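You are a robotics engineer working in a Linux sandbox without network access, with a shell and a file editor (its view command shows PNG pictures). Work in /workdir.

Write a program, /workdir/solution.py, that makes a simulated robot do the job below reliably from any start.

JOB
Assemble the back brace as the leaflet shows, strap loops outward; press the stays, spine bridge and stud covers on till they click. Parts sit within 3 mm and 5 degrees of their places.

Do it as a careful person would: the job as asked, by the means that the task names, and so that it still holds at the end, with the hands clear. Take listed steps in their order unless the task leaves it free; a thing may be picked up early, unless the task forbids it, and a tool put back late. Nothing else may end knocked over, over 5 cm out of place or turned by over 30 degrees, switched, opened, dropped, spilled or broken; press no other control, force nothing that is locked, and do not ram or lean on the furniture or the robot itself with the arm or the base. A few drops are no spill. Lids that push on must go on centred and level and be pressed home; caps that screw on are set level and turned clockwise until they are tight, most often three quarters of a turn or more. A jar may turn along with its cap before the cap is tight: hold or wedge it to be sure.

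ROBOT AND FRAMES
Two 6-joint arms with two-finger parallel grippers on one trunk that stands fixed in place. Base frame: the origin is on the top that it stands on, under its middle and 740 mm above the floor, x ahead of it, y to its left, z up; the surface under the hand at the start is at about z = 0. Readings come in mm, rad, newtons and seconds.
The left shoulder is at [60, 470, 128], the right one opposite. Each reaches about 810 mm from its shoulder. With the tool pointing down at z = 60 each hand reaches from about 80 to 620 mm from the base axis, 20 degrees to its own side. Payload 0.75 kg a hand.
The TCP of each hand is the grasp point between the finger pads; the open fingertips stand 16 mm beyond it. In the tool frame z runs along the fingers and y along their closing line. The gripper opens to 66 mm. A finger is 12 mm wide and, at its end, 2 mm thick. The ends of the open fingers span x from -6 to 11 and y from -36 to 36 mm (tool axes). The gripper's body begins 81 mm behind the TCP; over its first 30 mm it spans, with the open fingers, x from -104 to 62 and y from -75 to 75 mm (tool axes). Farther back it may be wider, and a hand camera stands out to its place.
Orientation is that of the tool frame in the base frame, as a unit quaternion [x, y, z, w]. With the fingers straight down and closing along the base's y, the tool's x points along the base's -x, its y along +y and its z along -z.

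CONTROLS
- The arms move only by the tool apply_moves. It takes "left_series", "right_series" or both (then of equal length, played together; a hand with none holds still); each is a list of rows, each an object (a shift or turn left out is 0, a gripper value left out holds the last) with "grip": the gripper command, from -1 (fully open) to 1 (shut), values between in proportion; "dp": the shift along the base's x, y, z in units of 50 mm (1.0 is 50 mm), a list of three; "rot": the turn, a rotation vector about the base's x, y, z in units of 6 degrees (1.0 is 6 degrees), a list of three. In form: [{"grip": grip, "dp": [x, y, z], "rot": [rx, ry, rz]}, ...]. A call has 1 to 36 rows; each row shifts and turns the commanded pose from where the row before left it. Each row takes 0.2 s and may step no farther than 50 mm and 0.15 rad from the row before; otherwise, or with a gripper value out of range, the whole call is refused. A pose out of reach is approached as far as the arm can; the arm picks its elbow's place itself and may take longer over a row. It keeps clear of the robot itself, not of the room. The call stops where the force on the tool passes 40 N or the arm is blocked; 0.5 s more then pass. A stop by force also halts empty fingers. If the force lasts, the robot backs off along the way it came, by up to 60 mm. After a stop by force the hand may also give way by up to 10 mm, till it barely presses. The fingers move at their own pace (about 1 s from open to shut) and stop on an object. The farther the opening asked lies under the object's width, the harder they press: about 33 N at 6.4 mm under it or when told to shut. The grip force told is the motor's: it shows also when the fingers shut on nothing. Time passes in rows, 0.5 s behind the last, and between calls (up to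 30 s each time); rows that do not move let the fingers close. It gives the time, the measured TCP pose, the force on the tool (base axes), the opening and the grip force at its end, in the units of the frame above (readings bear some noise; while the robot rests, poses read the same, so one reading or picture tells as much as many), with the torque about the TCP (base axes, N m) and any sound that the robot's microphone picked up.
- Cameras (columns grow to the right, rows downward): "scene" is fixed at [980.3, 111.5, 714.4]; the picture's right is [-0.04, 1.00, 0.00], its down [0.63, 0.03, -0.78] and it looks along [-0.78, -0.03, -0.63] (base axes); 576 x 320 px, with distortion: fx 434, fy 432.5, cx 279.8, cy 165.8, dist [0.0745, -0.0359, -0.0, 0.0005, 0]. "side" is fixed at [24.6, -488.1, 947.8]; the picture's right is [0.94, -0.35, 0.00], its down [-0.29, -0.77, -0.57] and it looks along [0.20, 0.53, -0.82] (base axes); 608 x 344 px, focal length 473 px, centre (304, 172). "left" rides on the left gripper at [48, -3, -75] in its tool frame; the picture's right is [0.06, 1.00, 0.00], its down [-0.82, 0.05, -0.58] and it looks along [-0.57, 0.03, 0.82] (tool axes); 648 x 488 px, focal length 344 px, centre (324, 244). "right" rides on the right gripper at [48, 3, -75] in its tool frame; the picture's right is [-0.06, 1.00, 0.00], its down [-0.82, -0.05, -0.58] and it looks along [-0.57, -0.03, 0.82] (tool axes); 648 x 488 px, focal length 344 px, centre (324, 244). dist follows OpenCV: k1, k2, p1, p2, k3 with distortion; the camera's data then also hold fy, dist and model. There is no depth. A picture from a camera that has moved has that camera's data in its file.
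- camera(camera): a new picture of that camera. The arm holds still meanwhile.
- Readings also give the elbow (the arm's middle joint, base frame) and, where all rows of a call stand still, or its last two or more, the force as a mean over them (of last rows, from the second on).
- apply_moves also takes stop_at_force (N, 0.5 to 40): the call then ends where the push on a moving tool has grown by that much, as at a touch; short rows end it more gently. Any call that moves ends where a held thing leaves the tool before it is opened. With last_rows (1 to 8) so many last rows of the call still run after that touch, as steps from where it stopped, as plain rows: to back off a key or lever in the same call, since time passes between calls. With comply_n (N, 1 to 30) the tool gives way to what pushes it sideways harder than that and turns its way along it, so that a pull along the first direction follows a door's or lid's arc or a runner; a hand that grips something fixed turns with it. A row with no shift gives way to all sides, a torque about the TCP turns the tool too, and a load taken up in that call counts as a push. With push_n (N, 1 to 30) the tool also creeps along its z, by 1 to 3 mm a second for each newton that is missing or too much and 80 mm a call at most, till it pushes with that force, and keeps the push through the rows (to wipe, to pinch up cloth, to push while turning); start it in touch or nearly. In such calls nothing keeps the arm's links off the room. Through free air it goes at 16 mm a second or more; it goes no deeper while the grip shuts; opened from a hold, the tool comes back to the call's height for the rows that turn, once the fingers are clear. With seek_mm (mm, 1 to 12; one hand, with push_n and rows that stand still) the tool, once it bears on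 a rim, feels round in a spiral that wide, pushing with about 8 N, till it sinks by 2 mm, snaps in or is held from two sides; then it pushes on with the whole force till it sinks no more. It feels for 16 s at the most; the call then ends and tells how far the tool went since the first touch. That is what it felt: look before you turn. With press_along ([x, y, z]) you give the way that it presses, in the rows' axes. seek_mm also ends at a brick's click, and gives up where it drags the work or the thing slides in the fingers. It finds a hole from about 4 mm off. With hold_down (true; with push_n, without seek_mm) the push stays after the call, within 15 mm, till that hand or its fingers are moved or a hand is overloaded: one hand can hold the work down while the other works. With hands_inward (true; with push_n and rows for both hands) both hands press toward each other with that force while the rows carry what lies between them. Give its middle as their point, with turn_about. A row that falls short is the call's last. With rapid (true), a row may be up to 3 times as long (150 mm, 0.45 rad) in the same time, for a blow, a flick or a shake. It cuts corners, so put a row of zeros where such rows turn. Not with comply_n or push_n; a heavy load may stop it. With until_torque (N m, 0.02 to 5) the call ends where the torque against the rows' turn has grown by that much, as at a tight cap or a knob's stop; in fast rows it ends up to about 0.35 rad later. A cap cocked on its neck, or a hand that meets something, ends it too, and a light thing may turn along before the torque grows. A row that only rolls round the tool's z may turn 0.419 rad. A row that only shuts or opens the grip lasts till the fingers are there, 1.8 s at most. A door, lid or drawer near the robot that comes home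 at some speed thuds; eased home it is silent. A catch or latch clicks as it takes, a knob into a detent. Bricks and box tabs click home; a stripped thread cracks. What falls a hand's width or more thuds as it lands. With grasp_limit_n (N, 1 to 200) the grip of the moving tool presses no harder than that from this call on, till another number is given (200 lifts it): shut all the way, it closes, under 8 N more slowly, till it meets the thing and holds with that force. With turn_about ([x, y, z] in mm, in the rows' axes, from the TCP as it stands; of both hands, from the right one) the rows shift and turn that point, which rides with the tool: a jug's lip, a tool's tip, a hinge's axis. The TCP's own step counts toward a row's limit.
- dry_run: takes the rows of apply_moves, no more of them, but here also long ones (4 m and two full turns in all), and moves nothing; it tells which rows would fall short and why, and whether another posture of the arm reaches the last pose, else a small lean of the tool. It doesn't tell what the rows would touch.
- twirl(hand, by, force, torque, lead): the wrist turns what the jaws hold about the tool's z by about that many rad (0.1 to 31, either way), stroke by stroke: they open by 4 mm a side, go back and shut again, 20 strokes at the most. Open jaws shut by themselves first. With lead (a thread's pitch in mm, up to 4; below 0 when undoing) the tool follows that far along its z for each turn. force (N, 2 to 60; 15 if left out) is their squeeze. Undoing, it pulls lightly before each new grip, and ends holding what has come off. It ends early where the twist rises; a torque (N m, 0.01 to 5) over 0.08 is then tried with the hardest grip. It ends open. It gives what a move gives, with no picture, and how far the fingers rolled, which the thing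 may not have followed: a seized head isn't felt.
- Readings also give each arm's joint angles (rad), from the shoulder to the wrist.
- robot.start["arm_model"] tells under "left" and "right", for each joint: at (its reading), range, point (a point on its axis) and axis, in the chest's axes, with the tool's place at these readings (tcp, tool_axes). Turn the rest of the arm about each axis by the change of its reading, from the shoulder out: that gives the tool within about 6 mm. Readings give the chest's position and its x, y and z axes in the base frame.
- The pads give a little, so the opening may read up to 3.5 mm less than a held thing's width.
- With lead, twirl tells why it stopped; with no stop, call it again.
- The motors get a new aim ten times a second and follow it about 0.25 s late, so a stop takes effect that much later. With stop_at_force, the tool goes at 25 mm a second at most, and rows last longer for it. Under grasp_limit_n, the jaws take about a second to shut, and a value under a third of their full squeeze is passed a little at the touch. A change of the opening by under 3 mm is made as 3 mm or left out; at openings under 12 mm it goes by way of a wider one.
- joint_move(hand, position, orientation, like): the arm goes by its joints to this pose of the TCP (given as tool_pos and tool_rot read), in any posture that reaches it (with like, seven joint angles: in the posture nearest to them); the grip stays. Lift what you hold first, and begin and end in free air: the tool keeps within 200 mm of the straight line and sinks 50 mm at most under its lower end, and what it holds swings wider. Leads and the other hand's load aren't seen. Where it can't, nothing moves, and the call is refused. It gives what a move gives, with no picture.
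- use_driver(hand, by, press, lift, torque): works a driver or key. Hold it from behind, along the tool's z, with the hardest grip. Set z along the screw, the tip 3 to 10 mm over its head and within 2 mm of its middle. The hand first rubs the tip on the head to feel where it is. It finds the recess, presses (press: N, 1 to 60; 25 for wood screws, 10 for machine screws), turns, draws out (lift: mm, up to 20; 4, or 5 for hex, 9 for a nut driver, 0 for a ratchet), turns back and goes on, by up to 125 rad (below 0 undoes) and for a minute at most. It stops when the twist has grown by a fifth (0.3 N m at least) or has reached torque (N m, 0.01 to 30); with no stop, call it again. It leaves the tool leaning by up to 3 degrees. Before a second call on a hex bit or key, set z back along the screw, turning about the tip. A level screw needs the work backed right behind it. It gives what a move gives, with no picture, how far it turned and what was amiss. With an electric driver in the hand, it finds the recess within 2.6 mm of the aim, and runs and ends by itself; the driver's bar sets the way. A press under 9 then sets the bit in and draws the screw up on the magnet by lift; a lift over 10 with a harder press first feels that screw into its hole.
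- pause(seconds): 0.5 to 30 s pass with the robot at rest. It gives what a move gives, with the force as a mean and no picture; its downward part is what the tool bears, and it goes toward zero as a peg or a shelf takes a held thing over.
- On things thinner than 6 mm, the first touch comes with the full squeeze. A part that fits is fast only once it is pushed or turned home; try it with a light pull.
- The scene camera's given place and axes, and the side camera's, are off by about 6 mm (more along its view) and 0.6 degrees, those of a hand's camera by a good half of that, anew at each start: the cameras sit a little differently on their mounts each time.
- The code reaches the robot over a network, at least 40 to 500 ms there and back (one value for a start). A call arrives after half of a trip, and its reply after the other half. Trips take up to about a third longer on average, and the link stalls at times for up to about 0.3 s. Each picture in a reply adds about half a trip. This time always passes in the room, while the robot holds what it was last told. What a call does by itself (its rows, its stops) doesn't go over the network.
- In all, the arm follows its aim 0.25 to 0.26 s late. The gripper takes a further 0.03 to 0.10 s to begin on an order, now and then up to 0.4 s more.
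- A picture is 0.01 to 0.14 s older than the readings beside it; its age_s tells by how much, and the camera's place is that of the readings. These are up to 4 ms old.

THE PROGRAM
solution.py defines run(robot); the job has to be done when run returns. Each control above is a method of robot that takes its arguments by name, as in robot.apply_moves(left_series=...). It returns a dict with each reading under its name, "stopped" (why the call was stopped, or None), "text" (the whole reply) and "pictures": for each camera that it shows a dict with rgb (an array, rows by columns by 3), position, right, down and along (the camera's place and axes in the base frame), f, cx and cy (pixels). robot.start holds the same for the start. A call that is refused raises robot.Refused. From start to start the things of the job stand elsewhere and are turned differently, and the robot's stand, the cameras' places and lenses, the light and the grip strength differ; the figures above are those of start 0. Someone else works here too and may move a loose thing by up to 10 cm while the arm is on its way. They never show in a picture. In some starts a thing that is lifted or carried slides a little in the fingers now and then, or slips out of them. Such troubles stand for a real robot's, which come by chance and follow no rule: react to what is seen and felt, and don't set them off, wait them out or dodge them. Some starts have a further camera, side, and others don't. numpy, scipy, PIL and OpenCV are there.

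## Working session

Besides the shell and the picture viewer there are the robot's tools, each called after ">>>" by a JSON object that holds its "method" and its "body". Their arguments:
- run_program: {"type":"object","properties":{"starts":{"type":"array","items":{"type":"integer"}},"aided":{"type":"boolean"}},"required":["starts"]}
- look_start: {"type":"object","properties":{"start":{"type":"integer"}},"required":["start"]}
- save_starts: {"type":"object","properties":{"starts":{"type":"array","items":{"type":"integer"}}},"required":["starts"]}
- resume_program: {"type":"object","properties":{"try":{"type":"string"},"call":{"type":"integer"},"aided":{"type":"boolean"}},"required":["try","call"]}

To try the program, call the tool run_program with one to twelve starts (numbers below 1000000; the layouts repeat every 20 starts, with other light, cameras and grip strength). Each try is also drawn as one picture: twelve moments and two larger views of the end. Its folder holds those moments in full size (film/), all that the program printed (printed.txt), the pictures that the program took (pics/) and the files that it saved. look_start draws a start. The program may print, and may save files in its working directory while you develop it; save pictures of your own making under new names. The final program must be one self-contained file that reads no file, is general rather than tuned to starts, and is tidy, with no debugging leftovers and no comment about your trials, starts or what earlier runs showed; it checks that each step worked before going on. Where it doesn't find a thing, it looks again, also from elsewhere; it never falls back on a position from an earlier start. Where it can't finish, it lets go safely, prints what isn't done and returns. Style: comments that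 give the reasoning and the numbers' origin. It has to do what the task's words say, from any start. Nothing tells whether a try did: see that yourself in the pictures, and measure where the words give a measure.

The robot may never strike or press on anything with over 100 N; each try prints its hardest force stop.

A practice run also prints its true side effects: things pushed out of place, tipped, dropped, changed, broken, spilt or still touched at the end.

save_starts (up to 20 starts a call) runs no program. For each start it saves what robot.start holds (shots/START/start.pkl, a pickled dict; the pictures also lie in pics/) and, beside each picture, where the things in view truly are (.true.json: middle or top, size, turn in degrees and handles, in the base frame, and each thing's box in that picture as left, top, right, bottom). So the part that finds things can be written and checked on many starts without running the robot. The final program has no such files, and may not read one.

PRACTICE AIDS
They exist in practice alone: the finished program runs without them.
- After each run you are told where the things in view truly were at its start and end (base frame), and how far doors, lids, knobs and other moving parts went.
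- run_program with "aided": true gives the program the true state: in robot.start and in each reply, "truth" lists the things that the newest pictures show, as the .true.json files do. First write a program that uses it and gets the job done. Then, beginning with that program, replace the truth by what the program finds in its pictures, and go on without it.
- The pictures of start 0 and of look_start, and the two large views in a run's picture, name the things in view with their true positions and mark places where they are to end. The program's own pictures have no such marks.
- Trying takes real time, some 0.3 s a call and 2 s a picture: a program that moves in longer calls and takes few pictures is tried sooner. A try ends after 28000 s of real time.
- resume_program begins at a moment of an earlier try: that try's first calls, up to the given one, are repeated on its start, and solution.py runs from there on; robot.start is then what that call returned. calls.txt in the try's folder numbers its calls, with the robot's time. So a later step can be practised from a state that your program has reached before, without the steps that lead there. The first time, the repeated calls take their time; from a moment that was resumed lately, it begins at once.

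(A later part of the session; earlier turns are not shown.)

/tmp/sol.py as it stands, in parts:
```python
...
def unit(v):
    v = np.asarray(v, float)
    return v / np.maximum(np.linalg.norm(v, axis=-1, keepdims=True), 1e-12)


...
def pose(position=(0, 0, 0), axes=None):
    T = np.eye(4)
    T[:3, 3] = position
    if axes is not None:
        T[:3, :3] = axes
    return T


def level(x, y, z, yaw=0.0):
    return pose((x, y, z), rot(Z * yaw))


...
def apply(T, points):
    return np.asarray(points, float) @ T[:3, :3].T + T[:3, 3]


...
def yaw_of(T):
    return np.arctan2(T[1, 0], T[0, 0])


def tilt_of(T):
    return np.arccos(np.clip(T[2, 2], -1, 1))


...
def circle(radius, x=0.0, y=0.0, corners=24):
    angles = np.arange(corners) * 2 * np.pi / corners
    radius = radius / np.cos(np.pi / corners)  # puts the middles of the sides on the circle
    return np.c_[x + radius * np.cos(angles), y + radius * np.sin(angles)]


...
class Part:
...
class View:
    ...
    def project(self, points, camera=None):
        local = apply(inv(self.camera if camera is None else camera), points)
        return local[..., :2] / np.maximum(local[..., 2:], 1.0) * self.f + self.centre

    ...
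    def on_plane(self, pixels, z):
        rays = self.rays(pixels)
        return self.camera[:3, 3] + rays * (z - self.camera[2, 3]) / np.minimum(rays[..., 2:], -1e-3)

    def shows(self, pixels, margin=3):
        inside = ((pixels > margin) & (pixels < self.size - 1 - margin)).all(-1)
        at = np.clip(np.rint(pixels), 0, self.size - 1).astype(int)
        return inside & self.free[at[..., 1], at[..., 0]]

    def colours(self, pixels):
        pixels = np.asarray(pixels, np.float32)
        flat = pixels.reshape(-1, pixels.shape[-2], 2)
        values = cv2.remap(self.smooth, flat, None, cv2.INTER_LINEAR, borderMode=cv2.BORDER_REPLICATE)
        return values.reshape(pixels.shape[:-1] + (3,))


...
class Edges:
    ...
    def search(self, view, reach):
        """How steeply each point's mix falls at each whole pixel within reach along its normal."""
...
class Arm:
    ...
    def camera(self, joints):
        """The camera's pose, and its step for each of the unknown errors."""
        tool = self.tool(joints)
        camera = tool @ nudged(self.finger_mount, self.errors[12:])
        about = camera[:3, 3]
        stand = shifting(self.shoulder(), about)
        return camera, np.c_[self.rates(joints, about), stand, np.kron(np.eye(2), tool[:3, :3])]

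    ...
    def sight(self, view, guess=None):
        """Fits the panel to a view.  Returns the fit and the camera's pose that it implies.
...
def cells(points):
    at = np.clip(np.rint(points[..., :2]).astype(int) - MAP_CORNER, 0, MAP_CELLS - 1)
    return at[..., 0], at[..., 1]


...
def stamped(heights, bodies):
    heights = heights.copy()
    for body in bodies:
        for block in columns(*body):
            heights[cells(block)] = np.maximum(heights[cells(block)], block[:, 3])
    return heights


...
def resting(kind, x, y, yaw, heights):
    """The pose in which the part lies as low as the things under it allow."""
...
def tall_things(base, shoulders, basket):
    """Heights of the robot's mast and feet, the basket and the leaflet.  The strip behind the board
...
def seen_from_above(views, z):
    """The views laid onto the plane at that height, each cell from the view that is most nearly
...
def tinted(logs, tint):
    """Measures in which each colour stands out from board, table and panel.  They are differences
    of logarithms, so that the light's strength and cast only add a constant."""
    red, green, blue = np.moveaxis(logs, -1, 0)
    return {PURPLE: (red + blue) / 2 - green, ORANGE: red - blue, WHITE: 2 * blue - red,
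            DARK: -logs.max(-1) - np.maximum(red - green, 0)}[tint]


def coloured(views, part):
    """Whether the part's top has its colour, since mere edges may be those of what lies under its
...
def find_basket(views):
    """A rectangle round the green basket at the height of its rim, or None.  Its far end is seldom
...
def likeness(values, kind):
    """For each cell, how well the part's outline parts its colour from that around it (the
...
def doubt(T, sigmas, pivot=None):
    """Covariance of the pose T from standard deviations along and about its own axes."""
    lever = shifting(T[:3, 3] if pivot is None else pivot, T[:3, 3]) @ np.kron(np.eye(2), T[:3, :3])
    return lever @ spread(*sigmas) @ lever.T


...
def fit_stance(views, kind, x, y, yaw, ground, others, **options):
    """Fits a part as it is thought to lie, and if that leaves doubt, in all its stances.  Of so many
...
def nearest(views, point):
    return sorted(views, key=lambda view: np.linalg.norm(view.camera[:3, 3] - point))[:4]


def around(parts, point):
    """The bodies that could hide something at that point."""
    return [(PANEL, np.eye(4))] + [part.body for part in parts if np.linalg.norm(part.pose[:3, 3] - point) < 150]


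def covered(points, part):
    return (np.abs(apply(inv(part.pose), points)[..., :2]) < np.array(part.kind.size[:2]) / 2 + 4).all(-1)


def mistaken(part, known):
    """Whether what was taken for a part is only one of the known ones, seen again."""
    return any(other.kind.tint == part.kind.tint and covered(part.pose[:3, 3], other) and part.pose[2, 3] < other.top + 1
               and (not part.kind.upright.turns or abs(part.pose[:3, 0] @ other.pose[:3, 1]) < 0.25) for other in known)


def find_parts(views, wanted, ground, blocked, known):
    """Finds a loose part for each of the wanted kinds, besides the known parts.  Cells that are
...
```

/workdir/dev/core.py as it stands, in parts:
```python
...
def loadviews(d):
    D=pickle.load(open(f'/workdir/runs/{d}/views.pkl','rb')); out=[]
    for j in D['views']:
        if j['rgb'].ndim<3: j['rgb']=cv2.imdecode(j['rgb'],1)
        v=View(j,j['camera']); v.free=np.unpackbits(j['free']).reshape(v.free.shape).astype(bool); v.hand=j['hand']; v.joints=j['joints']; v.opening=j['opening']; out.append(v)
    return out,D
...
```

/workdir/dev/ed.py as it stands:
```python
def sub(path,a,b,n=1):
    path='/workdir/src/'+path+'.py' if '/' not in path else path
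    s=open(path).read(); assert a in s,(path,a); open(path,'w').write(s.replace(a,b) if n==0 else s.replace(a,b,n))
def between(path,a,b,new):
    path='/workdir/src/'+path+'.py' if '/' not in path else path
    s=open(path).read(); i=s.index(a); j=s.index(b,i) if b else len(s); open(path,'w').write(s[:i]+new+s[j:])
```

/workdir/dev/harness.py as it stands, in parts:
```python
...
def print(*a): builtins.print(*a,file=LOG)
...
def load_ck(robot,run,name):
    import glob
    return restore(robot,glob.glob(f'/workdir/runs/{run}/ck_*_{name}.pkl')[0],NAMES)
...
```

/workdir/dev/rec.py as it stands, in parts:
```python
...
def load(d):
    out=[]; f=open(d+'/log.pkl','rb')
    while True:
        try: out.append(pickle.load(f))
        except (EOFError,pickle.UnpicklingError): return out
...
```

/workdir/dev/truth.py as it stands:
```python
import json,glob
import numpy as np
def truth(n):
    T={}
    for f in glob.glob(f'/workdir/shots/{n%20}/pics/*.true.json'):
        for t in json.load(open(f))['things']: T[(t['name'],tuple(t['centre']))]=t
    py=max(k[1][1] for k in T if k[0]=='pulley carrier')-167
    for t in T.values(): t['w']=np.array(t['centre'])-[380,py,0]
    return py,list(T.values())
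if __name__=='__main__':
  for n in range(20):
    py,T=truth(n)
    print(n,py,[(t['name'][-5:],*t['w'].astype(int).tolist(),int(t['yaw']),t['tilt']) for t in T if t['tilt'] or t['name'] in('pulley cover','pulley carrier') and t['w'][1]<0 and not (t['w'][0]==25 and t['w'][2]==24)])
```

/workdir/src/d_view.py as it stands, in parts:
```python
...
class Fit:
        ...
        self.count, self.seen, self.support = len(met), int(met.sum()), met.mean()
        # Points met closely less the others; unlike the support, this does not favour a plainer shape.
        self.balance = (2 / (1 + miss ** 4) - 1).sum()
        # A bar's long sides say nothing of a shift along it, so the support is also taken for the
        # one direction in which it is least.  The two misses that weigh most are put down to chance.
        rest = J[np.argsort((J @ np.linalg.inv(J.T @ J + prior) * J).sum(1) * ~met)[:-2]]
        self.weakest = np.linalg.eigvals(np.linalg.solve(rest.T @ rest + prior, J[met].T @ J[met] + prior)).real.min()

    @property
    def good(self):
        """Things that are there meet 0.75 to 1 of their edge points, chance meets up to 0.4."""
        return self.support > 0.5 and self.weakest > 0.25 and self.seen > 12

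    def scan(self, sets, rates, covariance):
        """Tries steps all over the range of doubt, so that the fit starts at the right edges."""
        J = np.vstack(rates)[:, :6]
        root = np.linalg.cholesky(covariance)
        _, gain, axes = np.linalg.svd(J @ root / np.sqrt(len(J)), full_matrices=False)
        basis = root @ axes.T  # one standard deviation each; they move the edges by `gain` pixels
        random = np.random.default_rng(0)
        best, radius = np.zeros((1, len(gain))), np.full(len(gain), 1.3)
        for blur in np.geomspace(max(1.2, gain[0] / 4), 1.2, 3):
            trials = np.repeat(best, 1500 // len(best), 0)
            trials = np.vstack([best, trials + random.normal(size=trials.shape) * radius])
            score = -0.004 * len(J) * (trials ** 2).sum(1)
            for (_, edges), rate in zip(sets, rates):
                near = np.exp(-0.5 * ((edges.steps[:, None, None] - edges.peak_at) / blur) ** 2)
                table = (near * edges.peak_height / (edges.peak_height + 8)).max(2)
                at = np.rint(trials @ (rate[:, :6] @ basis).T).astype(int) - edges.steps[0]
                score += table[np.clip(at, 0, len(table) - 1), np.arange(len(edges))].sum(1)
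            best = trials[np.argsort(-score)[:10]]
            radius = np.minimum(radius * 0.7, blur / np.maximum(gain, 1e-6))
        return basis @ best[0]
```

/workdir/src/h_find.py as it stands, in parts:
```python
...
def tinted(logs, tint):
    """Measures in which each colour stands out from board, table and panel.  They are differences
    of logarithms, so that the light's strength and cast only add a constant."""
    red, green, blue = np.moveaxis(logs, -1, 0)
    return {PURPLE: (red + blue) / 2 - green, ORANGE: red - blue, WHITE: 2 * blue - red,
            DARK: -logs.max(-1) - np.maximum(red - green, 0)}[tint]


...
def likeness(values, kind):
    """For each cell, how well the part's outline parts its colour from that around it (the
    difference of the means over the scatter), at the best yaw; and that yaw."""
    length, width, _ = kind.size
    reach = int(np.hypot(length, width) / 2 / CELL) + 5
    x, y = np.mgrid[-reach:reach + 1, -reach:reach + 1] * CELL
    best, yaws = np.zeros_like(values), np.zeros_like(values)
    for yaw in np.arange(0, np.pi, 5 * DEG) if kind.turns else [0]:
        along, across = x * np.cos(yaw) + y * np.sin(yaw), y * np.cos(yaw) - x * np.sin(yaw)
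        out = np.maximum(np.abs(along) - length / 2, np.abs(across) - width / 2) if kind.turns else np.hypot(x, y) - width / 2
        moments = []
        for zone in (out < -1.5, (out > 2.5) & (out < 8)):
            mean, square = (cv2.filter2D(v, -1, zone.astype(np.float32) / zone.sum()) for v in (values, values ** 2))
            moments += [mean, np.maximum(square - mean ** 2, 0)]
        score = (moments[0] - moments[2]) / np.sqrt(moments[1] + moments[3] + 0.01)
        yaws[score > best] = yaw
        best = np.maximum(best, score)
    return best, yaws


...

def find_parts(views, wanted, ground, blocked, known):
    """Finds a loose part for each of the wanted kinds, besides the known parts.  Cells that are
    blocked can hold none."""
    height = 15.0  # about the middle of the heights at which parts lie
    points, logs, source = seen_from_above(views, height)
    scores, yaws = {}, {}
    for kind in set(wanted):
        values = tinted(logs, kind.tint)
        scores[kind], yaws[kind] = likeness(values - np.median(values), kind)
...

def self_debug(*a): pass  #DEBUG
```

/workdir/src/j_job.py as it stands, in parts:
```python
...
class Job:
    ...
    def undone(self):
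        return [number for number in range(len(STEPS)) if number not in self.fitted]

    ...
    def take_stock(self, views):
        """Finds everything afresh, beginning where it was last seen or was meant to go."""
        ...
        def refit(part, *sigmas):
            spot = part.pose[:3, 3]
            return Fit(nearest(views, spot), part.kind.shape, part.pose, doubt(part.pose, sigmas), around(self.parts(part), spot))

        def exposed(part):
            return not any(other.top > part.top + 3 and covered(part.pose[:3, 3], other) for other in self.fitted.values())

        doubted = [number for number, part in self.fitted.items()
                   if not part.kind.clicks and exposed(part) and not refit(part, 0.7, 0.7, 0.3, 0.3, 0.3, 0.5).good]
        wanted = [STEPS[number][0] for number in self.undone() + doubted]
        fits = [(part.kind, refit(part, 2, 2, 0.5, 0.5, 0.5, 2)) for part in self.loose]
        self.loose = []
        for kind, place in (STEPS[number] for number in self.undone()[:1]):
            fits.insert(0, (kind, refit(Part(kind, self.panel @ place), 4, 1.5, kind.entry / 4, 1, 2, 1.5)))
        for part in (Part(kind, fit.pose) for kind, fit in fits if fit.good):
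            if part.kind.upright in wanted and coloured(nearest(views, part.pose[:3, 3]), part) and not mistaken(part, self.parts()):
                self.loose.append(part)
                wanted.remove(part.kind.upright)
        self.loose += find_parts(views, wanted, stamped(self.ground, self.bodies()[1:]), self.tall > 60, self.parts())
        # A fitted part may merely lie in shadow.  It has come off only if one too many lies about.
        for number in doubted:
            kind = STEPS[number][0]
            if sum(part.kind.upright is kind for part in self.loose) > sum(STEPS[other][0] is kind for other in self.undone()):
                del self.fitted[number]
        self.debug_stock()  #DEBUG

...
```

```bash
cd /workdir; ls runs/030_start9 | grep ck; cat > dev/tstock.py <<'E'
# usage: tstock.py RUN step first_view [drop index of loose to forget]
import sys,time; sys.path.insert(0,'/workdir/dev')
from harness import *
import core,rec,truth
class Dummy: n=0
def state(run,step): return load_ck(Dummy(),run,f's{step}')
def true_at(run,i,D,L=None):
    L=L or rec.load('/workdir/runs/'+run); py,_=truth.truth(int(run.split('start')[1])); out={}
    for j in D['views'][i:i+10]:
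        for t in L[j['call']-D.get('offset',0)][2].get('truth',[]): out[(t['name'],tuple(t['centre']))]=(t['name'],np.array(t['centre'])-[380,py,0],t['yaw'],t['tilt'])
    return list(out.values())
if __name__=='__main__':
    run,step,i=sys.argv[1],int(sys.argv[2]),int(sys.argv[3])
    core.self_debug=lambda k,p,s,f: print('   ',k.name,p[:2],round(float(s),2),f.count,round(f.support,2),round(f.weakest,2),f.pose[:3,3].round(),round(yaw_of(f.pose)/DEG),round(tilt_of(f.pose)/DEG))
    job=state(run,step); vs,D=loadviews(run); t=time.time()
    job.take_stock(vs[i:i+10]); print(round(time.time()-t),'s')
    print([t for t in true_at(run,i,D) if t[3] or np.abs(t[1][:2]).max()<140])
E
python dev/tstock.py 030_start9 5 117 | cut -c1-600
```

```text
ck_0055_s0.pkl
ck_0502_s1.pkl
ck_0623_s2.pkl
ck_0678_s3.pkl
ck_0760_s4.pkl
ck_0813_s5.pkl
    pulley carrier [ -16. -182.] 2.05 749 0.85 0.53 [ -15. -183.   17.] -6 6
    pulley carrier [ -34. -182.] 1.15 814 0.27 0.12 [ -35. -183.   28.] -5 8
    pulley carrier [  14. -186.] 1.03 713 0.29 0.09 [  12. -187.   21.] -5 12
    pulley carrier [-208.  176.] 0.88 861 0.33 0.02 [-210.  172.    3.] -90 19
    pulley carrier [ -46. -180.] 0.86 855 0.26 0.12 [ -49. -182.   31.] -5 6
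    pulley carrier [ 4. 76.] 0.83 950 0.2 0.12 [-0. 87. 38.] -4 0
    pulley carrier [-212.  258.] 0.82 768 0.36 0.04 [-210.  253.   -2.] -89 26
    pulley carrier [-208.  164.] 0.81 860 0.32 0.01 [-211.  162.    2.] -90 16
    pulley carrier [-208.  -94.] 0.81 764 0.33 0.05 [-209.  -94.   11.] 91 7
    pulley carrier [-254.  300.] 0.81 539 0.14 0.0 [-254.  302.    5.] 0 3
   stock 13 of 14 [('pley', -237, -83, 0, 0), ('pley', -302, -145, -1, 1), ('sver', -133, 285, 9, 0), ('pley', -296, -32, -1, 1), ('sver', -128, 222, 8, 0), ('sver', -98, 294, 8, 0), ('pley', -169, -114, 8, 0), ('pley', -188, -177, 9, 0), ('pley', -120, -170, 8, 0), ('pver', -30, -255, 8, 0), ('sver', -128, 383, 9, 0), ('pver', 25, -345, 16, 0), ('pier', -15, -183, 16, 5)]
9 s
[('pulley carrier', array([ -13., -174.,   23.]), 84.0, 5), ('pulley carrier', array([ 10., 115.,  24.]), 120.0, 12), ('short stay', array([ 1., 48., 17.]), -90.0, 0), ('long stay', array([ 1., 16., 17.]), -90.0, 0), ('long stay', array([  1., -16.,  17.]), -90.0, 0), ('short stay', array([  0., -48.,  17.]), 90.0, 0)]
```

```bash
cd /workdir; cat > /tmp/z.py <<'E'
import sys; sys.path.insert(0,'/workdir/dev')
from exp import *
ims=[]
for run,i in(('030_start9',117),('030_start8',27)):
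    vs,D=loadviews(run); vs=vs[i:i+10]
    points,logs,source=seen_from_above(vs,15.0)
    im=np.clip(np.exp(logs)-8,0,255).astype(np.uint8)[...,::-1].copy()
    edge=(source!=np.roll(source,1,0))|(source!=np.roll(source,1,1)); im[edge]=(255,0,0)
    ims.append(cv2.resize(im[60:360,70:620][::-1,::-1],None,fx=2.5,fy=2.5,interpolation=cv2.INTER_NEAREST))
cv2.imwrite('/tmp/a.png',np.vstack(ims))
E
python /tmp/z.py
```

```text
(no output)
```

View /tmp/a.png

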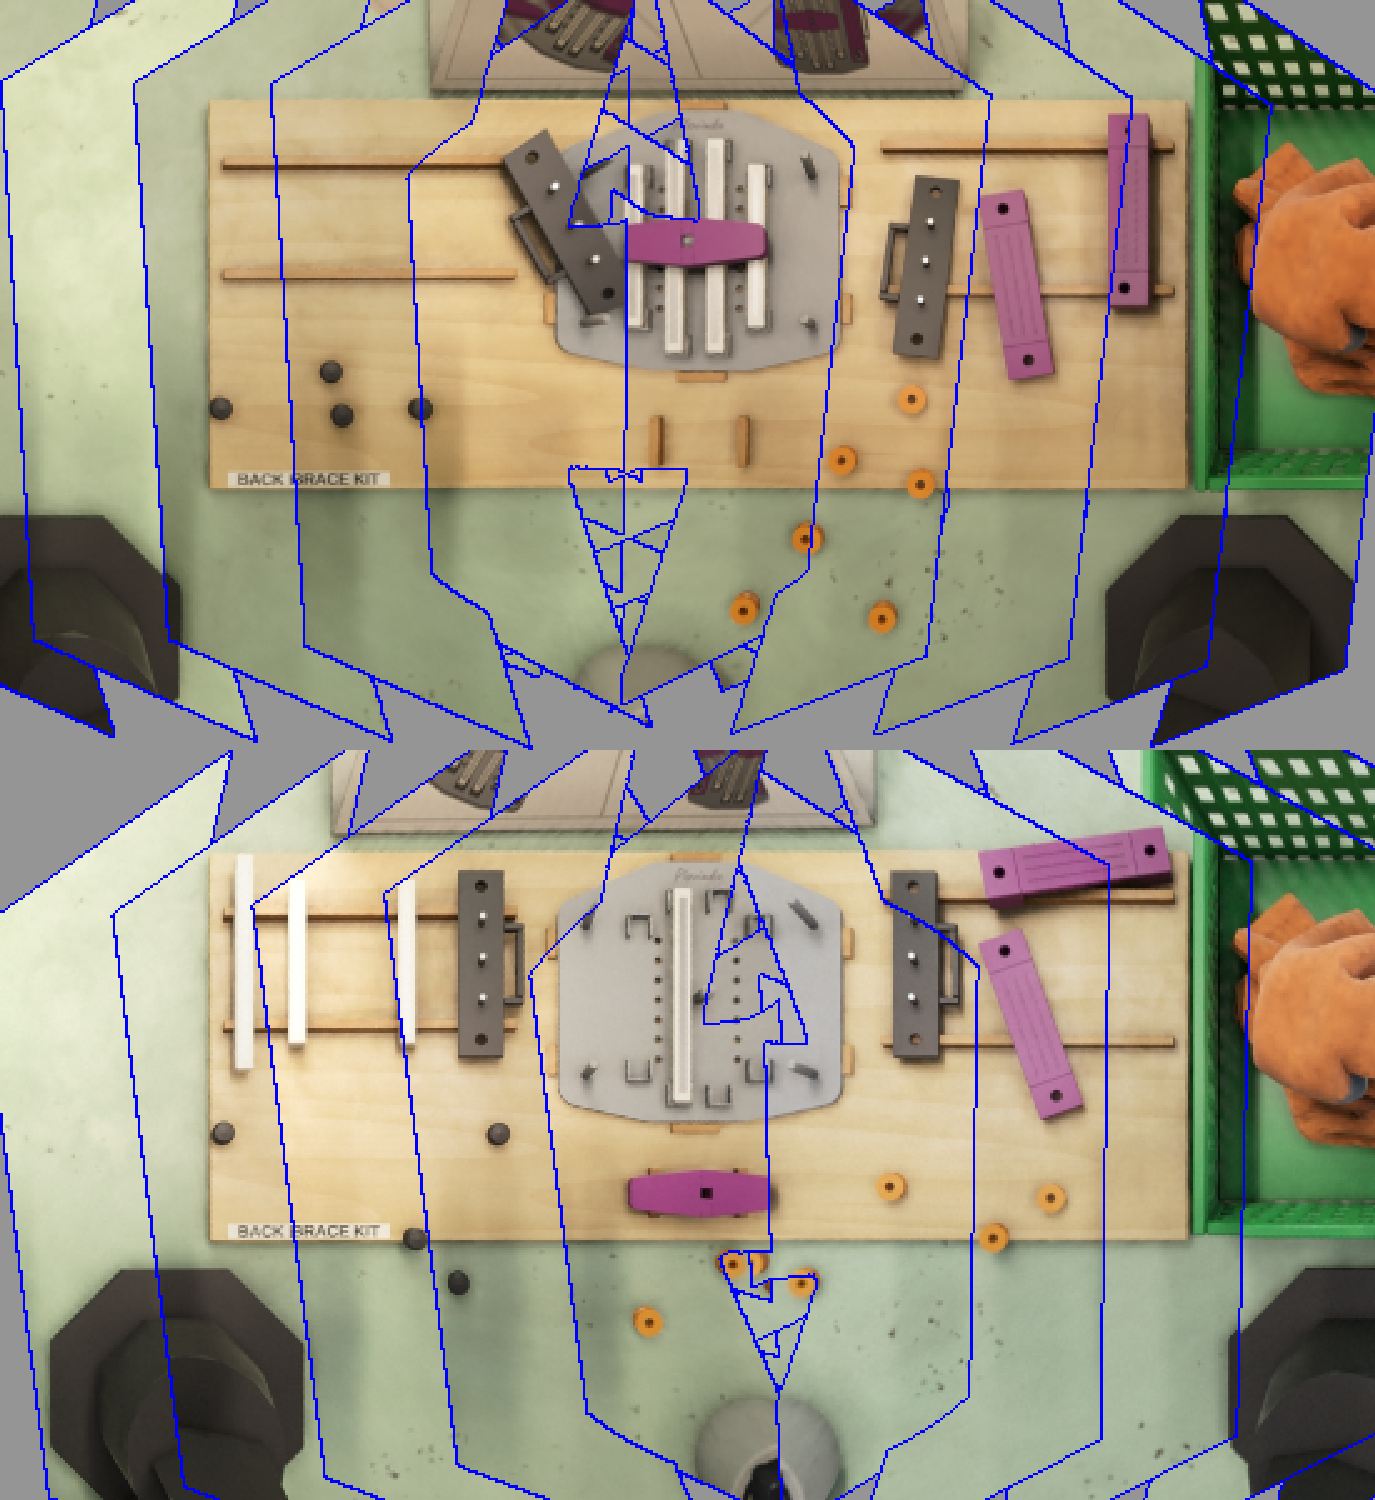

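```bash
cd /workdir; cat > dev/tscore.py <<'E'
import sys,time; sys.path.insert(0,'/workdir/dev')
from exp import *
import truth,core
KINDS={k.name:k for k,_ in STEPS}; KINDS['lace pulley']=PULLEY
def surveys():
    out=[]
    for d in sorted(glob.glob('/workdir/runs/0[23]*')):
        d=d.split('/')[-1]
        if not os.path.exists(f'/workdir/runs/{d}/views.pkl'): continue
        try: D=pickle.load(open(f'/workdir/runs/{d}/views.pkl','rb'))
        except Exception: continue
        idx=[i for i,j in enumerate(D['views']) if j.get('survey')]
        if len(idx)<10 or D.get('offset',0) or idx[0]>9: continue
        n=int(d.split('start')[1])
        if n in [o[1] for o in out]: continue
        out.append((d,n,idx[:10]))
    return out
if __name__=='__main__':
    data=[]
    for d,n,idx in surveys()+[('030_start9',9,list(range(117,127)))]:
        vs,D=loadviews(d); 
        bodies=D['views'][idx[-1]+1]['bodies']; vs=[vs[i] for i in idx]
        points,logs,source=seen_from_above(vs,15.0)
        tall=tall_things(D['stands'][0],[(60,470,0),(60,-470,0)],find_basket(vs))
        parts=[(nm,T) for nm,T in bodies]
        if d=='030_start8': parts=[p for p in parts if p[1][0,3]<120 and p[1][1,3]<360 or 'stay' not in p[0]]+[('long stay',level(25,365,17)),('short stay',level(25,321,17))]
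        if idx[0]==117: parts+=[('pulley carrier',level(8,108,22,30*DEG))]
        data.append((d,logs,source,tall,parts)); print(d,len(parts),end='; ')
    pickle.dump(data,open('/tmp/maps.pkl','wb'))
E
python dev/tscore.py; cat > /tmp/s.py <<'E'
import sys; sys.path.insert(0,'/workdir/dev')
from tscore import *
data=pickle.load(open('/tmp/maps.pkl','rb'))
points=np.stack(np.meshgrid(*(np.arange(0, n, CELL) for n in MAP_CELLS), 15., indexing="ij"), -1)[:, :, 0]; points[...,:2]+=MAP_CORNER
def like(values,kind,inner,r0,r1,eps):
    length, width, _ = kind.size
    reach = int(np.hypot(length, width) / 2 / CELL) + 7
    x, y = np.mgrid[-reach:reach + 1, -reach:reach + 1] * CELL
    best=np.zeros_like(values)
    for yaw in np.arange(0, np.pi, 5 * DEG) if kind.turns else [0]:
        along, across = x * np.cos(yaw) + y * np.sin(yaw), y * np.cos(yaw) - x * np.sin(yaw)
        out = np.maximum(np.abs(along) - length / 2, np.abs(across) - width / 2) if kind.turns else np.hypot(x, y) - width / 2
        m=[]
        for zone in (out < -inner, (out > r0) & (out < r1)):
            mean, square = (cv2.filter2D(v, -1, zone.astype(np.float32) / zone.sum()) for v in (values, values ** 2))
            m += [mean, np.maximum(square - mean ** 2, 0)]
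        best=np.maximum(best,(m[0]-m[2])/np.sqrt(m[1]+m[3]+eps))
    return best
def tint2(logs,tint,v):
    if tint==WHITE and v&1: return 2*logs.min(-1)-logs.max(-1)
    return tinted(logs,tint)
for name,v,med,inner,r0,r1,eps in(('old',0,0,1.5,2.5,8,.01),('new',1,5,2,4,9,.01)):
  print(name)
  for kind in (LONG_STAY,SHORT_STAY,CARRIER,COVER,BRIDGE,PULLEY,CAP):
    tr=[];fa=[]
    for d,logs,source,tall,parts in data:
        c=slice(60,380),slice(70,620); P=points[c]
        val=tint2(logs[c],kind.tint,v).astype(np.float32)
        if med: val=cv2.medianBlur(val,med)
        s=like(val-np.median(val),kind,inner,r0,r1,eps); s[(source[c]<0)|(tall[cells(P)]>(60 if not v else 0))]=0
        for nm,T in parts:
            if nm==kind.name: tr.append(s[np.linalg.norm(P[...,:2]-T[:2,3],axis=-1)<14].max())
        for nm,T in parts:
            if KINDS[nm].tint==kind.tint: s[(np.abs(apply(inv(T),P)[...,:2])<np.array(KINDS[nm].size[:2])/2+10).all(-1)]=0
        if s.max()>0: i=np.unravel_index(s.argmax(),s.shape); fa.append((round(float(s.max()),2),*P[i][:2].astype(int).tolist()))
    print('  ',kind.name,'true',np.sort(tr)[:5],np.median(tr).round(1),'false',sorted(fa)[::-1][:4],np.median([f[0] for f in fa]))
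E
time python /tmp/s.py
```

```text
022_start0 19; 023_start1 19; 023_start10 19; 023_start3 19; 023_start5 19; 024_start14 19; 030_start9 19; old
   long stay true [1.06 1.18 1.86 2.02 2.46] 2.6 false [(1.66, -88, -402), (1.45, -48, -404), (1.19, 0, -402), (1.12, 124, -26)] 1.12
   short stay true [1.1  1.23 1.83 1.92 2.2 ] 2.5 false [(1.65, -110, -402), (1.6, -206, -536), (1.43, -28, -404), (1.42, -182, 310)] 1.42
   pulley carrier true [0.75 1.35 1.43 1.47 1.51] 1.6 false [(1.21, -254, 370), (1.18, -174, -540), (1.15, -174, -534), (1.13, -252, 254)] 1.13
   pulley cover true [2.04 2.28 2.33 2.34 2.42] 2.7 false [(0.83, -100, -376), (0.77, -228, -536), (0.73, -10, -368), (0.7, -222, -540)] 0.7
   spine bridge true [3.02 4.45 4.54 4.91 5.13] 4.9 false [(0.8, 74, -382), (0.77, -224, -528), (0.76, -134, -376), (0.76, -194, -540)] 0.76
   pulley true [1.7  1.92 1.93 2.37 3.44] 5.0 false [(1.47, -48, -122), (1.41, 66, 382), (1.37, 66, 382), (1.35, -48, -122)] 1.35
   stud cover true [2.   2.03 2.61 2.68 2.89] 4.6 false [(2.02, -20, 4), (1.95, -346, -168), (1.73, -62, -90), (1.67, -198, -148)] 1.67
new
   long stay true [0.51 0.64 2.61 2.71 3.48] 3.6 false [(1.35, -2, 102), (1.34, 32, -400), (1.22, 102, -178), (1.22, -2, 102)] 1.22
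   short stay true [0.52 0.64 2.65 2.67 2.76] 3.5 false [(1.57, 42, -402), (1.56, -182, 310), (1.38, -184, 314), (1.33, -184, 312)] 1.33
   pulley carrier true [0.85 1.7  1.83 1.9  2.1 ] 2.2 false [(1.56, -174, -540), (1.49, -172, -540), (1.43, -250, 370), (1.24, -174, -540)] 1.24
   pulley cover true [2.5  3.07 3.09 3.19 3.23] 3.5 false [(0.89, -100, -374), (0.83, -230, -536), (0.81, -12, -370), (0.77, -116, -374)] 0.77
   spine bridge true [3.59 5.43 5.71 5.73 6.68] 5.7 false [(0.86, 72, -382), (0.81, -100, -376), (0.79, -226, -540), (0.76, -132, -376)] 0.76
   pulley true [2.06 2.91 3.06 4.13 4.33] 7.4 false [(1.53, -48, -122), (1.52, 108, 382), (1.48, 66, 382), (1.44, 66, 382)] 1.44
   stud cover true [3.21 3.32 3.7  3.85 3.9 ] 6.3 false [(2.82, -346, -168), (2.48, -16, -30), (2.26, -62, -92), (2.19, -62, -90)] 2.19
real	1m15.437s
user	1m15.018s
sys	0m0.496s
```

```bash
cd /workdir; sed -i "s/D.get('offset',0) or/D.get('offset',0)>10 or/" dev/tscore.py; python dev/tscore.py; cat > /tmp/s.py <<'E'
import sys; sys.path.insert(0,'/workdir/dev')
from tscore import *
data=pickle.load(open('/tmp/maps.pkl','rb'))
points=np.stack(np.meshgrid(*(np.arange(0, n, CELL) for n in MAP_CELLS), 15., indexing="ij"), -1)[:, :, 0]; points[...,:2]+=MAP_CORNER
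ims=[]
for d,logs,source,tall,parts in data:
    im=np.clip(np.exp(logs)-8,0,255).astype(np.uint8)[...,::-1]
    im=im[150:340,130:550][::-1,::-1].copy(); cv2.putText(im,d,(3,185),0,.4,(255,0,0)); ims.append(im)
while len(ims)%3: ims.append(ims[0]*0)
cv2.imwrite('/tmp/a.png',np.vstack([np.hstack(ims[i:i+3]) for i in range(0,len(ims),3)]))
E
time python /tmp/s.py
```

```text
022_start0 19; 023_start1 19; 023_start10 19; 023_start3 19; 023_start5 19; 024_start14 19; 027_start11 19; 029_start2 19; 029_start4 19; 030_start6 19; 030_start7 19; 030_start8 19; 030_start9 19; 030_start9 19; 
real	0m0.601s
user	0m0.681s
sys	0m0.105s
```

View /tmp/a.png

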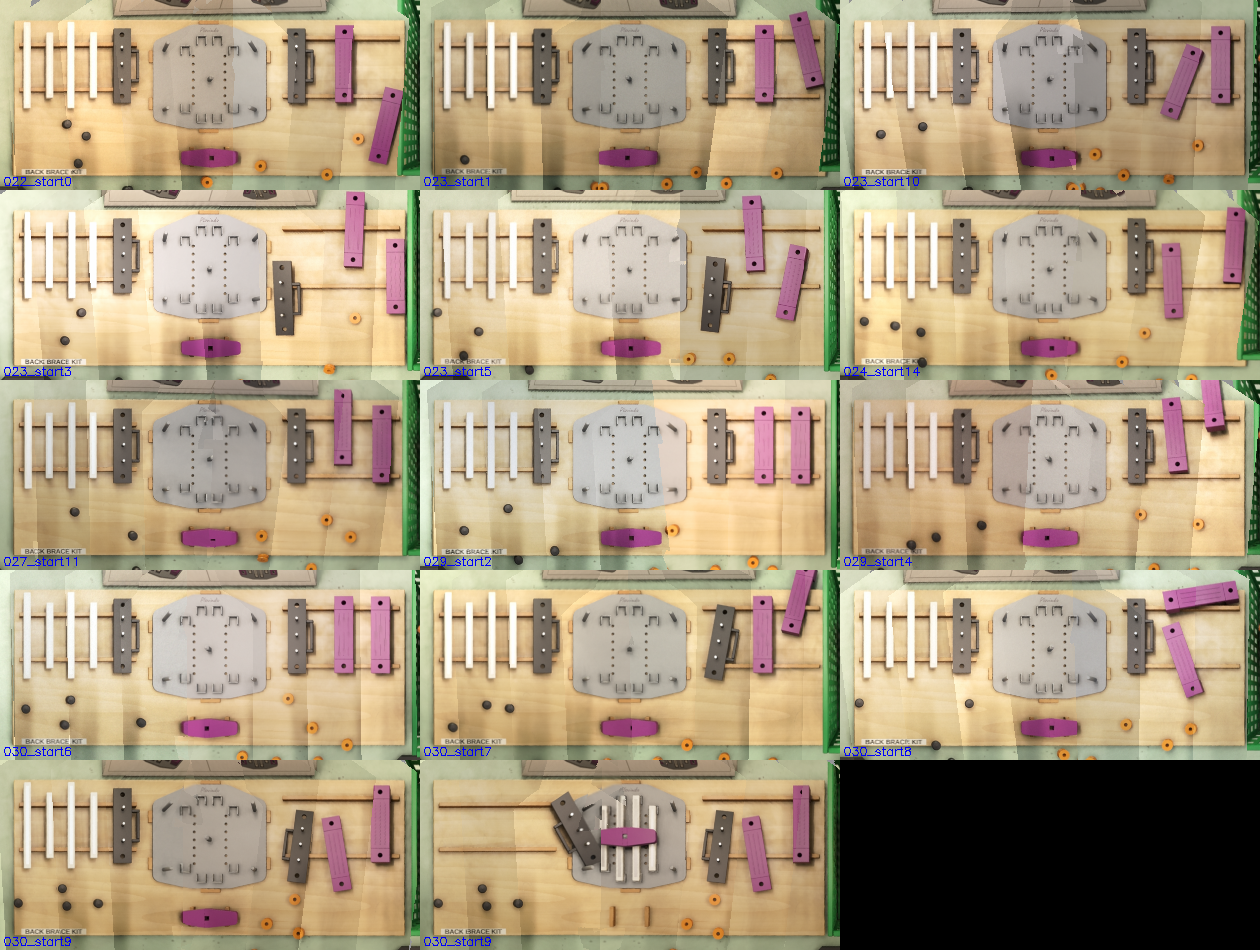

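```bash
cd /workdir; cat > /tmp/s.py <<'E'
import sys; sys.path.insert(0,'/workdir/dev')
from tscore import *
import scipy.fft as F
data=pickle.load(open('/tmp/maps.pkl','rb'))
points=np.stack(np.meshgrid(*(np.arange(0, n, CELL) for n in MAP_CELLS), 15., indexing="ij"), -1)[:, :, 0]; points[...,:2]+=MAP_CORNER
def like(values,kind,inner,r0,r1,w,levels):
    length, width, _ = kind.size
    reach = int(np.hypot(length, width) / 2 / CELL) + 7
    x, y = np.mgrid[-reach:reach + 1, -reach:reach + 1] * CELL
    best=np.zeros_like(values)
    ramps=[np.clip((values-t)/w,0,1).astype(np.float32) for t in levels]
    for yaw in np.arange(0, np.pi, 6 * DEG) if kind.turns else [0]:
        along, across = x * np.cos(yaw) + y * np.sin(yaw), y * np.cos(yaw) - x * np.sin(yaw)
        out = np.maximum(np.abs(along) - length / 2, np.abs(across) - width / 2) if kind.turns else np.hypot(x, y) - width / 2
        a,b=out < -inner, (out > r0) & (out < r1); k=(a/a.sum()-b/b.sum()).astype(np.float32)
        for r in ramps: best=np.maximum(best,cv2.filter2D(r,-1,k))
    return best
def tint2(logs,tint,v):
    if tint==WHITE and v&1: return 2*logs.min(-1)-logs.max(-1)
    if tint==DARK and v&2: return -logs[...,0]
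    return tinted(logs,tint)
def test(kind,v,med,inner,r0,r1,w,levels):
    tr=[];fa=[]
    for d,logs,source,tall,parts in data:
        c=slice(60,380),slice(100,580); P=points[c]
        val=tint2(logs[c],kind.tint,v).astype(np.float32)
        if med: val=cv2.medianBlur(val,med)
        s=like(val-np.median(val),kind,inner,r0,r1,w,levels); s[(source[c]<0)|(tall[cells(P)]>0)]=0
        for nm,T in parts:
            if nm==kind.name: tr.append((round(float(s[np.linalg.norm(P[...,:2]-T[:2,3],axis=-1)<14].max()),2),d[-2:],*T[:2,3].round().astype(int).tolist()))
        for nm,T in parts:
            if KINDS[nm].tint==kind.tint: s[(np.abs(apply(inv(T),P)[...,:2])<np.array(KINDS[nm].size[:2])/2+10).all(-1)]=0
        i=np.unravel_index(s.argmax(),s.shape); fa.append((round(float(s.max()),2),*P[i][:2].astype(int).tolist()))
    print(kind.name,v,w,'true',str(sorted(tr)[:4]).replace(' ',''),np.median([t[0] for t in tr]).round(2),'false',str(sorted(fa)[::-1][:3]).replace(' ',''),np.median([f[0] for f in fa]).round(2))
if __name__=='__main__':
  for v in(0,1): test(SHORT_STAY,v,3,2,3,8,.2,np.arange(-.3,.5,.15))
  for v in(0,2): test(CARRIER,v,5,2,4,10,.2,np.arange(0,1,.15))
  for v in(0,2): test(CAP,v,3,2,4,10,.4,np.arange(0,1,.15))
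  test(COVER,0,5,2,4,10,.2,np.arange(0,.8,.15)); test(PULLEY,0,5,2,4,10,.4,np.arange(0,1.2,.15))
E
time python /tmp/s.py
```

```text
short stay 0 0.2 true [(0.58,'t9',1,48),(0.73,'t9',1,-47),(1.0,'10',25,234),(1.0,'10',25,321)] 1.0 false [(0.91,126,16),(0.87,-20,-400),(0.85,38,-404)] 0.74
short stay 1 0.2 true [(0.56,'t9',1,48),(0.73,'t9',1,-47),(0.98,'t8',25,321),(0.99,'t3',25,233)] 1.0 false [(0.87,126,22),(0.87,6,-404),(0.85,40,-402)] 0.72
pulley carrier 0 0.2 true [(0.53,'t9',8,108),(0.67,'t2',25,-175),(0.79,'10',25,176),(0.83,'t5',-52,-168)] 0.91 false [(0.76,-254,366),(0.7,-174,-480),(0.69,-252,258)] 0.63
pulley carrier 2 0.2 true [(0.54,'t9',8,108),(0.71,'10',25,176),(0.8,'t0',25,-175),(0.8,'t7',12,-181)] 0.87 false [(0.78,-254,366),(0.7,-172,-480),(0.7,-178,-478)] 0.67
stud cover 0 0.4 true [(0.91,'t5',-86,384),(0.94,'t0',-89,285),(0.96,'10',-110,337),(0.96,'t0',-227,160)] 1.0 false [(0.89,-20,4),(0.87,-386,-52),(0.84,-62,-92)] 0.78
stud cover 2 0.4 true [(0.93,'t5',-86,384),(0.95,'10',-110,337),(0.96,'t2',-183,149),(0.97,'t0',-227,160)] 1.0 false [(0.9,-20,4),(0.88,-156,-58),(0.87,-386,-52)] 0.81
pulley cover 0 0.2 true [(0.84,'t4',129,-325),(0.94,'t8',100,-304),(0.95,'t2',24,-346),(0.97,'t0',25,-270)] 1.0 false [(0.49,60,-248),(0.41,108,-266),(0.4,110,-272)] 0.39
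pulley 0 0.4 true [(0.75,'t3',-97,-291),(0.83,'t5',-304,-103),(0.92,'t6',-98,-157),(0.93,'10',-224,-53)] 1.0 false [(0.63,-182,382),(0.62,-48,-122),(0.62,-178,382)] 0.59
real	1m28.064s
user	1m27.567s
sys	0m0.640s
```

```bash
cd /workdir/dev; cp -r ../src /tmp/src_before_ctx5; python - <<'E'
from ed import *
sub('h_find','WHITE: 2 * blue - red,','WHITE: 2 * logs.min(-1) - logs.max(-1),')
sub('h_find','''    length, width, _ = kind.size
    reach = int(np.hypot(length, width) / 2 / CELL) + 5
''','''    length, width, _ = kind.size
    values = cv2.medianBlur(values - np.median(values), 5)  # wipes out pins, holes, rails and thin shadows
    reach = int(np.hypot(length, width) / 2 / CELL) + 6
''')
sub('h_find','(out < -1.5, (out > 2.5) & (out < 8))','(out < -2, (out > 4) & (out < 9))')
between('h_find','def find_parts(','def self_debug','''def fit_propped(views, kind, T, eye, others):
    """Fits a part that was seen from the eye to lie as at T, but may be propped up on anything: that
    shifts its ends along the lines of sight."""
    ray = unit(T[:3, 3] - eye)
    side = unit(np.cross(ray, T[:3, 0]))
    fit = Fit(views, kind.shape, T, doubt(pose(T[:3, 3], np.c_[np.cross(side, ray), side, ray]), (3, 3, 10, 12, 10, 3)), others)
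    return Fit(views, kind.shape, fit.pose, doubt(fit.pose, (2, 2, 2, 5, 3, 2)), others)


class Search:
    """Finds a loose part for each of the wanted kinds, besides the known parts."""

    HEIGHT = 15.0  # about the middle of the heights at which parts lie

    def __init__(self, views, wanted, known):
        self.views, self.wanted, self.known = views, list(wanted), known
        self.found, self.doubtful = [], []

    def offer(self, kind, fit, clear=0.7):
        """Takes a clear fit at once.  The others have to wait till nothing better has turned up."""
        part = Part(kind, fit.pose)
        if (fit.good and kind.upright in self.wanted and coloured(nearest(self.views, fit.pose[:3, 3]), part)
                and not mistaken(part, self.known + self.found)):
            if fit.quality > clear:
                self.found.append(part)
                self.wanted.remove(kind.upright)
            else:
                self.doubtful.append((kind, fit))

    def examine(self, kind, point, yaw, view, ground):
        """The kind and fit that best suit what the view shows at that point."""
        views, others = nearest(self.views, point), around(self.known + self.found, point)
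        middle = resting(kind, *point[:2], yaw, ground)[2, 3] + kind.size[2] / 2
        x, y, _ = view.on_plane(view.project(point), middle)
        options = [fit_stance(views, kind, x, y, yaw, ground, others)]
        if options[0][1].quality < 0.75:
            for flip in (0, np.pi) if kind.turns == 1 else (0,):
                T = level(x, y, middle - kind.size[2] / 2, yaw + flip)
                fit = fit_propped(views, kind, T, view.camera[:3, 3], others)
                options += [(kind, fit)] * (fit.quality > max(options[0][1].quality + 0.1, 0.5))
        return max(options, key=lambda option: option[1].balance)

    def comb(self, ground, tall):
        """Goes through the places whose colours look like a part that is still wanted, the likeliest first."""
        points, logs, source = seen_from_above(self.views, self.HEIGHT)
        room = cv2.distanceTransform((tall == 0).astype(np.uint8), cv2.DIST_L2, 3)[cells(points)]
        scores, yaws = {}, {}
        for kind in set(self.wanted):
            scores[kind], yaws[kind] = likeness(tinted(logs, kind.tint), kind)
            scores[kind][(source < 0) | (room < 1)] = 0
        struck = []
        for _ in range(70):
            for part in self.known + self.found:
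                if part not in struck:
                    struck.append(part)
                    on_top = covered(points, part) & (ground[cells(points)] < part.top + 1)
                    for kind, score in scores.items():
                        score[on_top & (kind.tint == part.kind.tint)] = 0
            first = max(self.wanted, key=lambda kind: scores[kind].max(), default=None)
            if first is None or scores[first].max() < 0.5:
                break
            distance = np.linalg.norm(points - points.reshape(-1, 3)[scores[first].argmax()], axis=-1)
            options = []
            # A short part also suits one end of a longer one of its colour, so they are fitted side by side.
            for kind in {kind for kind in self.wanted if kind.tint == first.tint and kind.size[0] >= first.size[0]}:
                near = scores[kind] * (distance <= min((kind.size[0] - first.size[0]) / 2, 25))
                cell = np.unravel_index(near.argmax(), near.shape)
                if near[cell] > 0.5:
                    options.append(self.examine(kind, points[cell], yaws[kind][cell], self.views[source[cell]], ground))
                    self_debug(options[-1][0], points[cell], near[cell], options[-1][1], self)  #DEBUG
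            self.offer(*max(options, key=lambda option: (option[1].good, option[1].balance)))
            scores[first][distance < 6 + first.size[0] / 6] = 0
        for kind, fit in sorted(self.doubtful, key=lambda entry: -entry[1].quality):
            self.offer(kind, fit, clear=0)


''')
sub('h_find','''        room = cv2.distanceTransform((tall == 0).astype(np.uint8), cv2.DIST_L2, 3)[cells(points)]
''','')
sub('h_find','(room < 1)','(tall[cells(points)] > 8)')
sub('d_view','''    def scan(''','''    @property
    def quality(self):
        return (self.support + self.weakest) / 2

    def scan(''')
between('j_job','''        fits = [(part.kind, refit(part, 2, 2''','''        # A fitted part may merely''','''        search = Search(views, [STEPS[number][0] for number in self.undone() + doubted], list(self.fitted.values()))
        for kind, place in (STEPS[number] for number in self.undone()[:1]):
            search.offer(kind, refit(Part(kind, self.panel @ place), 4, 1.5, kind.entry / 4, 1, 2, 1.5))
        for part in self.loose:
            search.offer(part.kind, refit(part, 2, 2, 0.5, 0.5, 0.5, 2))
        self.loose = search.found
        search.comb(stamped(self.ground, self.bodies()[1:]), self.tall)
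''')
sub('j_job','''        wanted = [STEPS[number][0] for number in self.undone() + doubted]
''','')
E
cat > tfind.py <<'E'
import sys,time; sys.path.insert(0,'/workdir/dev')
from tscore import *
def colour(views,part):
    ring = apply(part.pose, np.c_[circle(0.36) * part.kind.size[:2], np.full(24, part.kind.size[2])]); values=[]
    for view in views:
        pixels = view.project(ring)
        usual = np.median(tinted(np.log(view.smooth[::8, ::8] + 8), part.kind.tint)[view.free[::8, ::8]])
        values += list(tinted(np.log(view.colours(pixels) + 8), part.kind.tint)[view.shows(pixels)] - usual)
    return np.median(values) if values else 0
R=[]
core.self_debug=lambda k,p,s,f,S: R.append((k,p,s,f,colour(nearest(S.views,p),Part(k,f.pose))))
extra=int(sys.argv[1]); out=[]
for d,n,idx in surveys()[int(sys.argv[2])::int(sys.argv[3])]:
    vs,D=loadviews(d); bodies=D['views'][idx[-1]+1]['bodies']; vs=[vs[i] for i in idx]; t=time.time(); R.clear()
    if d=='030_start8': bodies=[p for p in bodies if p[1][0,3]<120 and p[1][1,3]<360 or 'stay' not in p[0]]+[('long stay',level(25,365,17)),('short stay',level(25,321,17))]
    tall=tall_things(D['stands'][0],[(60,470,0),(60,-470,0)],find_basket(vs))
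    ground=stamped(np.zeros(MAP_CELLS,np.float32),[(JIG,np.eye(4)),(PANEL,np.eye(4))])
    S=Search(vs,[k for k,_ in STEPS]+[LONG_STAY,SHORT_STAY,CARRIER,CAP,PULLEY,COVER]*extra,[]); S.comb(ground,tall)
    ok=lambda k,T: any(nm==k.name and np.linalg.norm(P[:2,3]-T[:2,3])<4 for nm,P in bodies)
    print(d,len(S.found),len(R),round(time.time()-t),'s true',sum(ok(p.kind,p.pose) for p in S.found),'false',[(p.kind.name,*p.pose[:3,3].round().astype(int).tolist(),round(tilt_of(p.pose)/DEG)) for p in S.found if not ok(p.kind,p.pose)],flush=True)
    out+=[(d,k.name,k.stances.index(k),ok(k,f.pose),s,f.support,f.weakest,c,f.count,*f.pose[:3,3],tilt_of(f.pose)/DEG) for k,p,s,f,c in R]
pickle.dump(out,open(f'/tmp/find{sys.argv[2]}.pkl','wb'))
E
export OMP_NUM_THREADS=1; (python tfind.py 1 0 2 > /tmp/f0.txt 2>&1 & python tfind.py 1 1 2 > /tmp/f1.txt 2>&1; wait); cat /tmp/f0.txt /tmp/f1.txt
```

```text
Traceback (most recent call last):
  File "/workdir/dev/tfind.py", line 18, in <module>
    S=Search(vs,[k for k,_ in STEPS]+[LONG_STAY,SHORT_STAY,CARRIER,CAP,PULLEY,COVER]*extra,[]); S.comb(ground,tall)
                                                                                                ~~~~~~^^^^^^^^^^^^^
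  File "/workdir/src/h_find.py", line 275, in comb
    options.append(self.examine(kind, points[cell], yaws[kind][cell], self.views[source[cell]], ground))
                   ~~~~~~~~~~~~^^^^^^^^^^^^^^^^^^^^^^^^^^^^^^^^^^^^^^^^^^^^^^^^^^^^^^^^^^^^^^^^^^^^^^^^
  File "/workdir/src/h_find.py", line 247, in examine
    options += [(kind, fit)] * (fit.quality > max(options[0][1].quality + 0.1, 0.5))
               ~~~~~~~~~~~~~~^~~~~~~~~~~~~~~~~~~~~~~~~~~~~~~~~~~~~~~~~~~~~~~~~~~~~~~
TypeError: can't multiply sequence by non-int of type 'numpy.bool'
Traceback (most recent call last):
  File "/workdir/dev/tfind.py", line 18, in <module>
    S=Search(vs,[k for k,_ in STEPS]+[LONG_STAY,SHORT_STAY,CARRIER,CAP,PULLEY,COVER]*extra,[]); S.comb(ground,tall)
                                                                                                ~~~~~~^^^^^^^^^^^^^
  File "/workdir/src/h_find.py", line 275, in comb
    options.append(self.examine(kind, points[cell], yaws[kind][cell], self.views[source[cell]], ground))
                   ~~~~~~~~~~~~^^^^^^^^^^^^^^^^^^^^^^^^^^^^^^^^^^^^^^^^^^^^^^^^^^^^^^^^^^^^^^^^^^^^^^^^
  File "/workdir/src/h_find.py", line 247, in examine
    options += [(kind, fit)] * (fit.quality > max(options[0][1].quality + 0.1, 0.5))
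               ~~~~~~~~~~~~~~^~~~~~~~~~~~~~~~~~~~~~~~~~~~~~~~~~~~~~~~~~~~~~~~~~~~~~~
TypeError: can't multiply sequence by non-int of type 'numpy.bool'
```

```bash
cd /workdir/dev; python - <<'E'
from ed import *
sub('h_find','''                options += [(kind, fit)] * (fit.quality > max(options[0][1].quality + 0.1, 0.5))
''','''                if fit.quality > max(options[0][1].quality + 0.1, 0.5):
                    options.append((kind, fit))
''')
E
export OMP_NUM_THREADS=1; (timeout 560 python tfind.py 1 0 2 > /tmp/f0.txt 2>&1 & timeout 560 python tfind.py 1 1 2 > /tmp/f1.txt 2>&1; wait); cat /tmp/f0.txt /tmp/f1.txt | cut -c1-400
```

```text
022_start0 20 79 42 s true 19 false [('stud cover', 72, -290, 13, 45)]
023_start10 20 100 89 s true 19 false [('stud cover', 49, -199, 9, 0)]
023_start5 22 95 73 s true 19 false [('long stay', 17, -657, 0, 0), ('stud cover', -181, -661, 0, 0), ('pulley carrier', -180, -551, 0, 0)]
027_start11 20 91 66 s true 19 false [('stud cover', 61, 338, 14, 21)]
029_start4 20 84 55 s true 19 false [('stud cover', 57, -347, 9, 0)]
030_start7 20 95 78 s true 19 false [('stud cover', 73, -287, 14, 43)]
030_start9 21 100 96 s true 19 false [('short stay', -186, 309, 3, 1), ('stud cover', 56, 46, 11, 47)]
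023_start1 20 103 86 s true 19 false [('stud cover', 62, 294, 14, 26)]
023_start3 22 93 68 s true 19 false [('stud cover', 48, 148, 9, 0), ('pulley carrier', -179, -561, 0, 0), ('pulley', 64, 381, 17, 32)]
024_start14 20 98 93 s true 19 false [('stud cover', 63, 335, 12, 28)]
029_start2 20 87 69 s true 19 false [('stud cover', 0, 147, 5, 24)]
030_start6 20 99 94 s true 19 false [('stud cover', -173, 394, 5, 21)]
030_start8 21 88 64 s true 19 false [('long stay', -185, 330, 9, 0), ('stud cover', 61, 338, 15, 34)]
```

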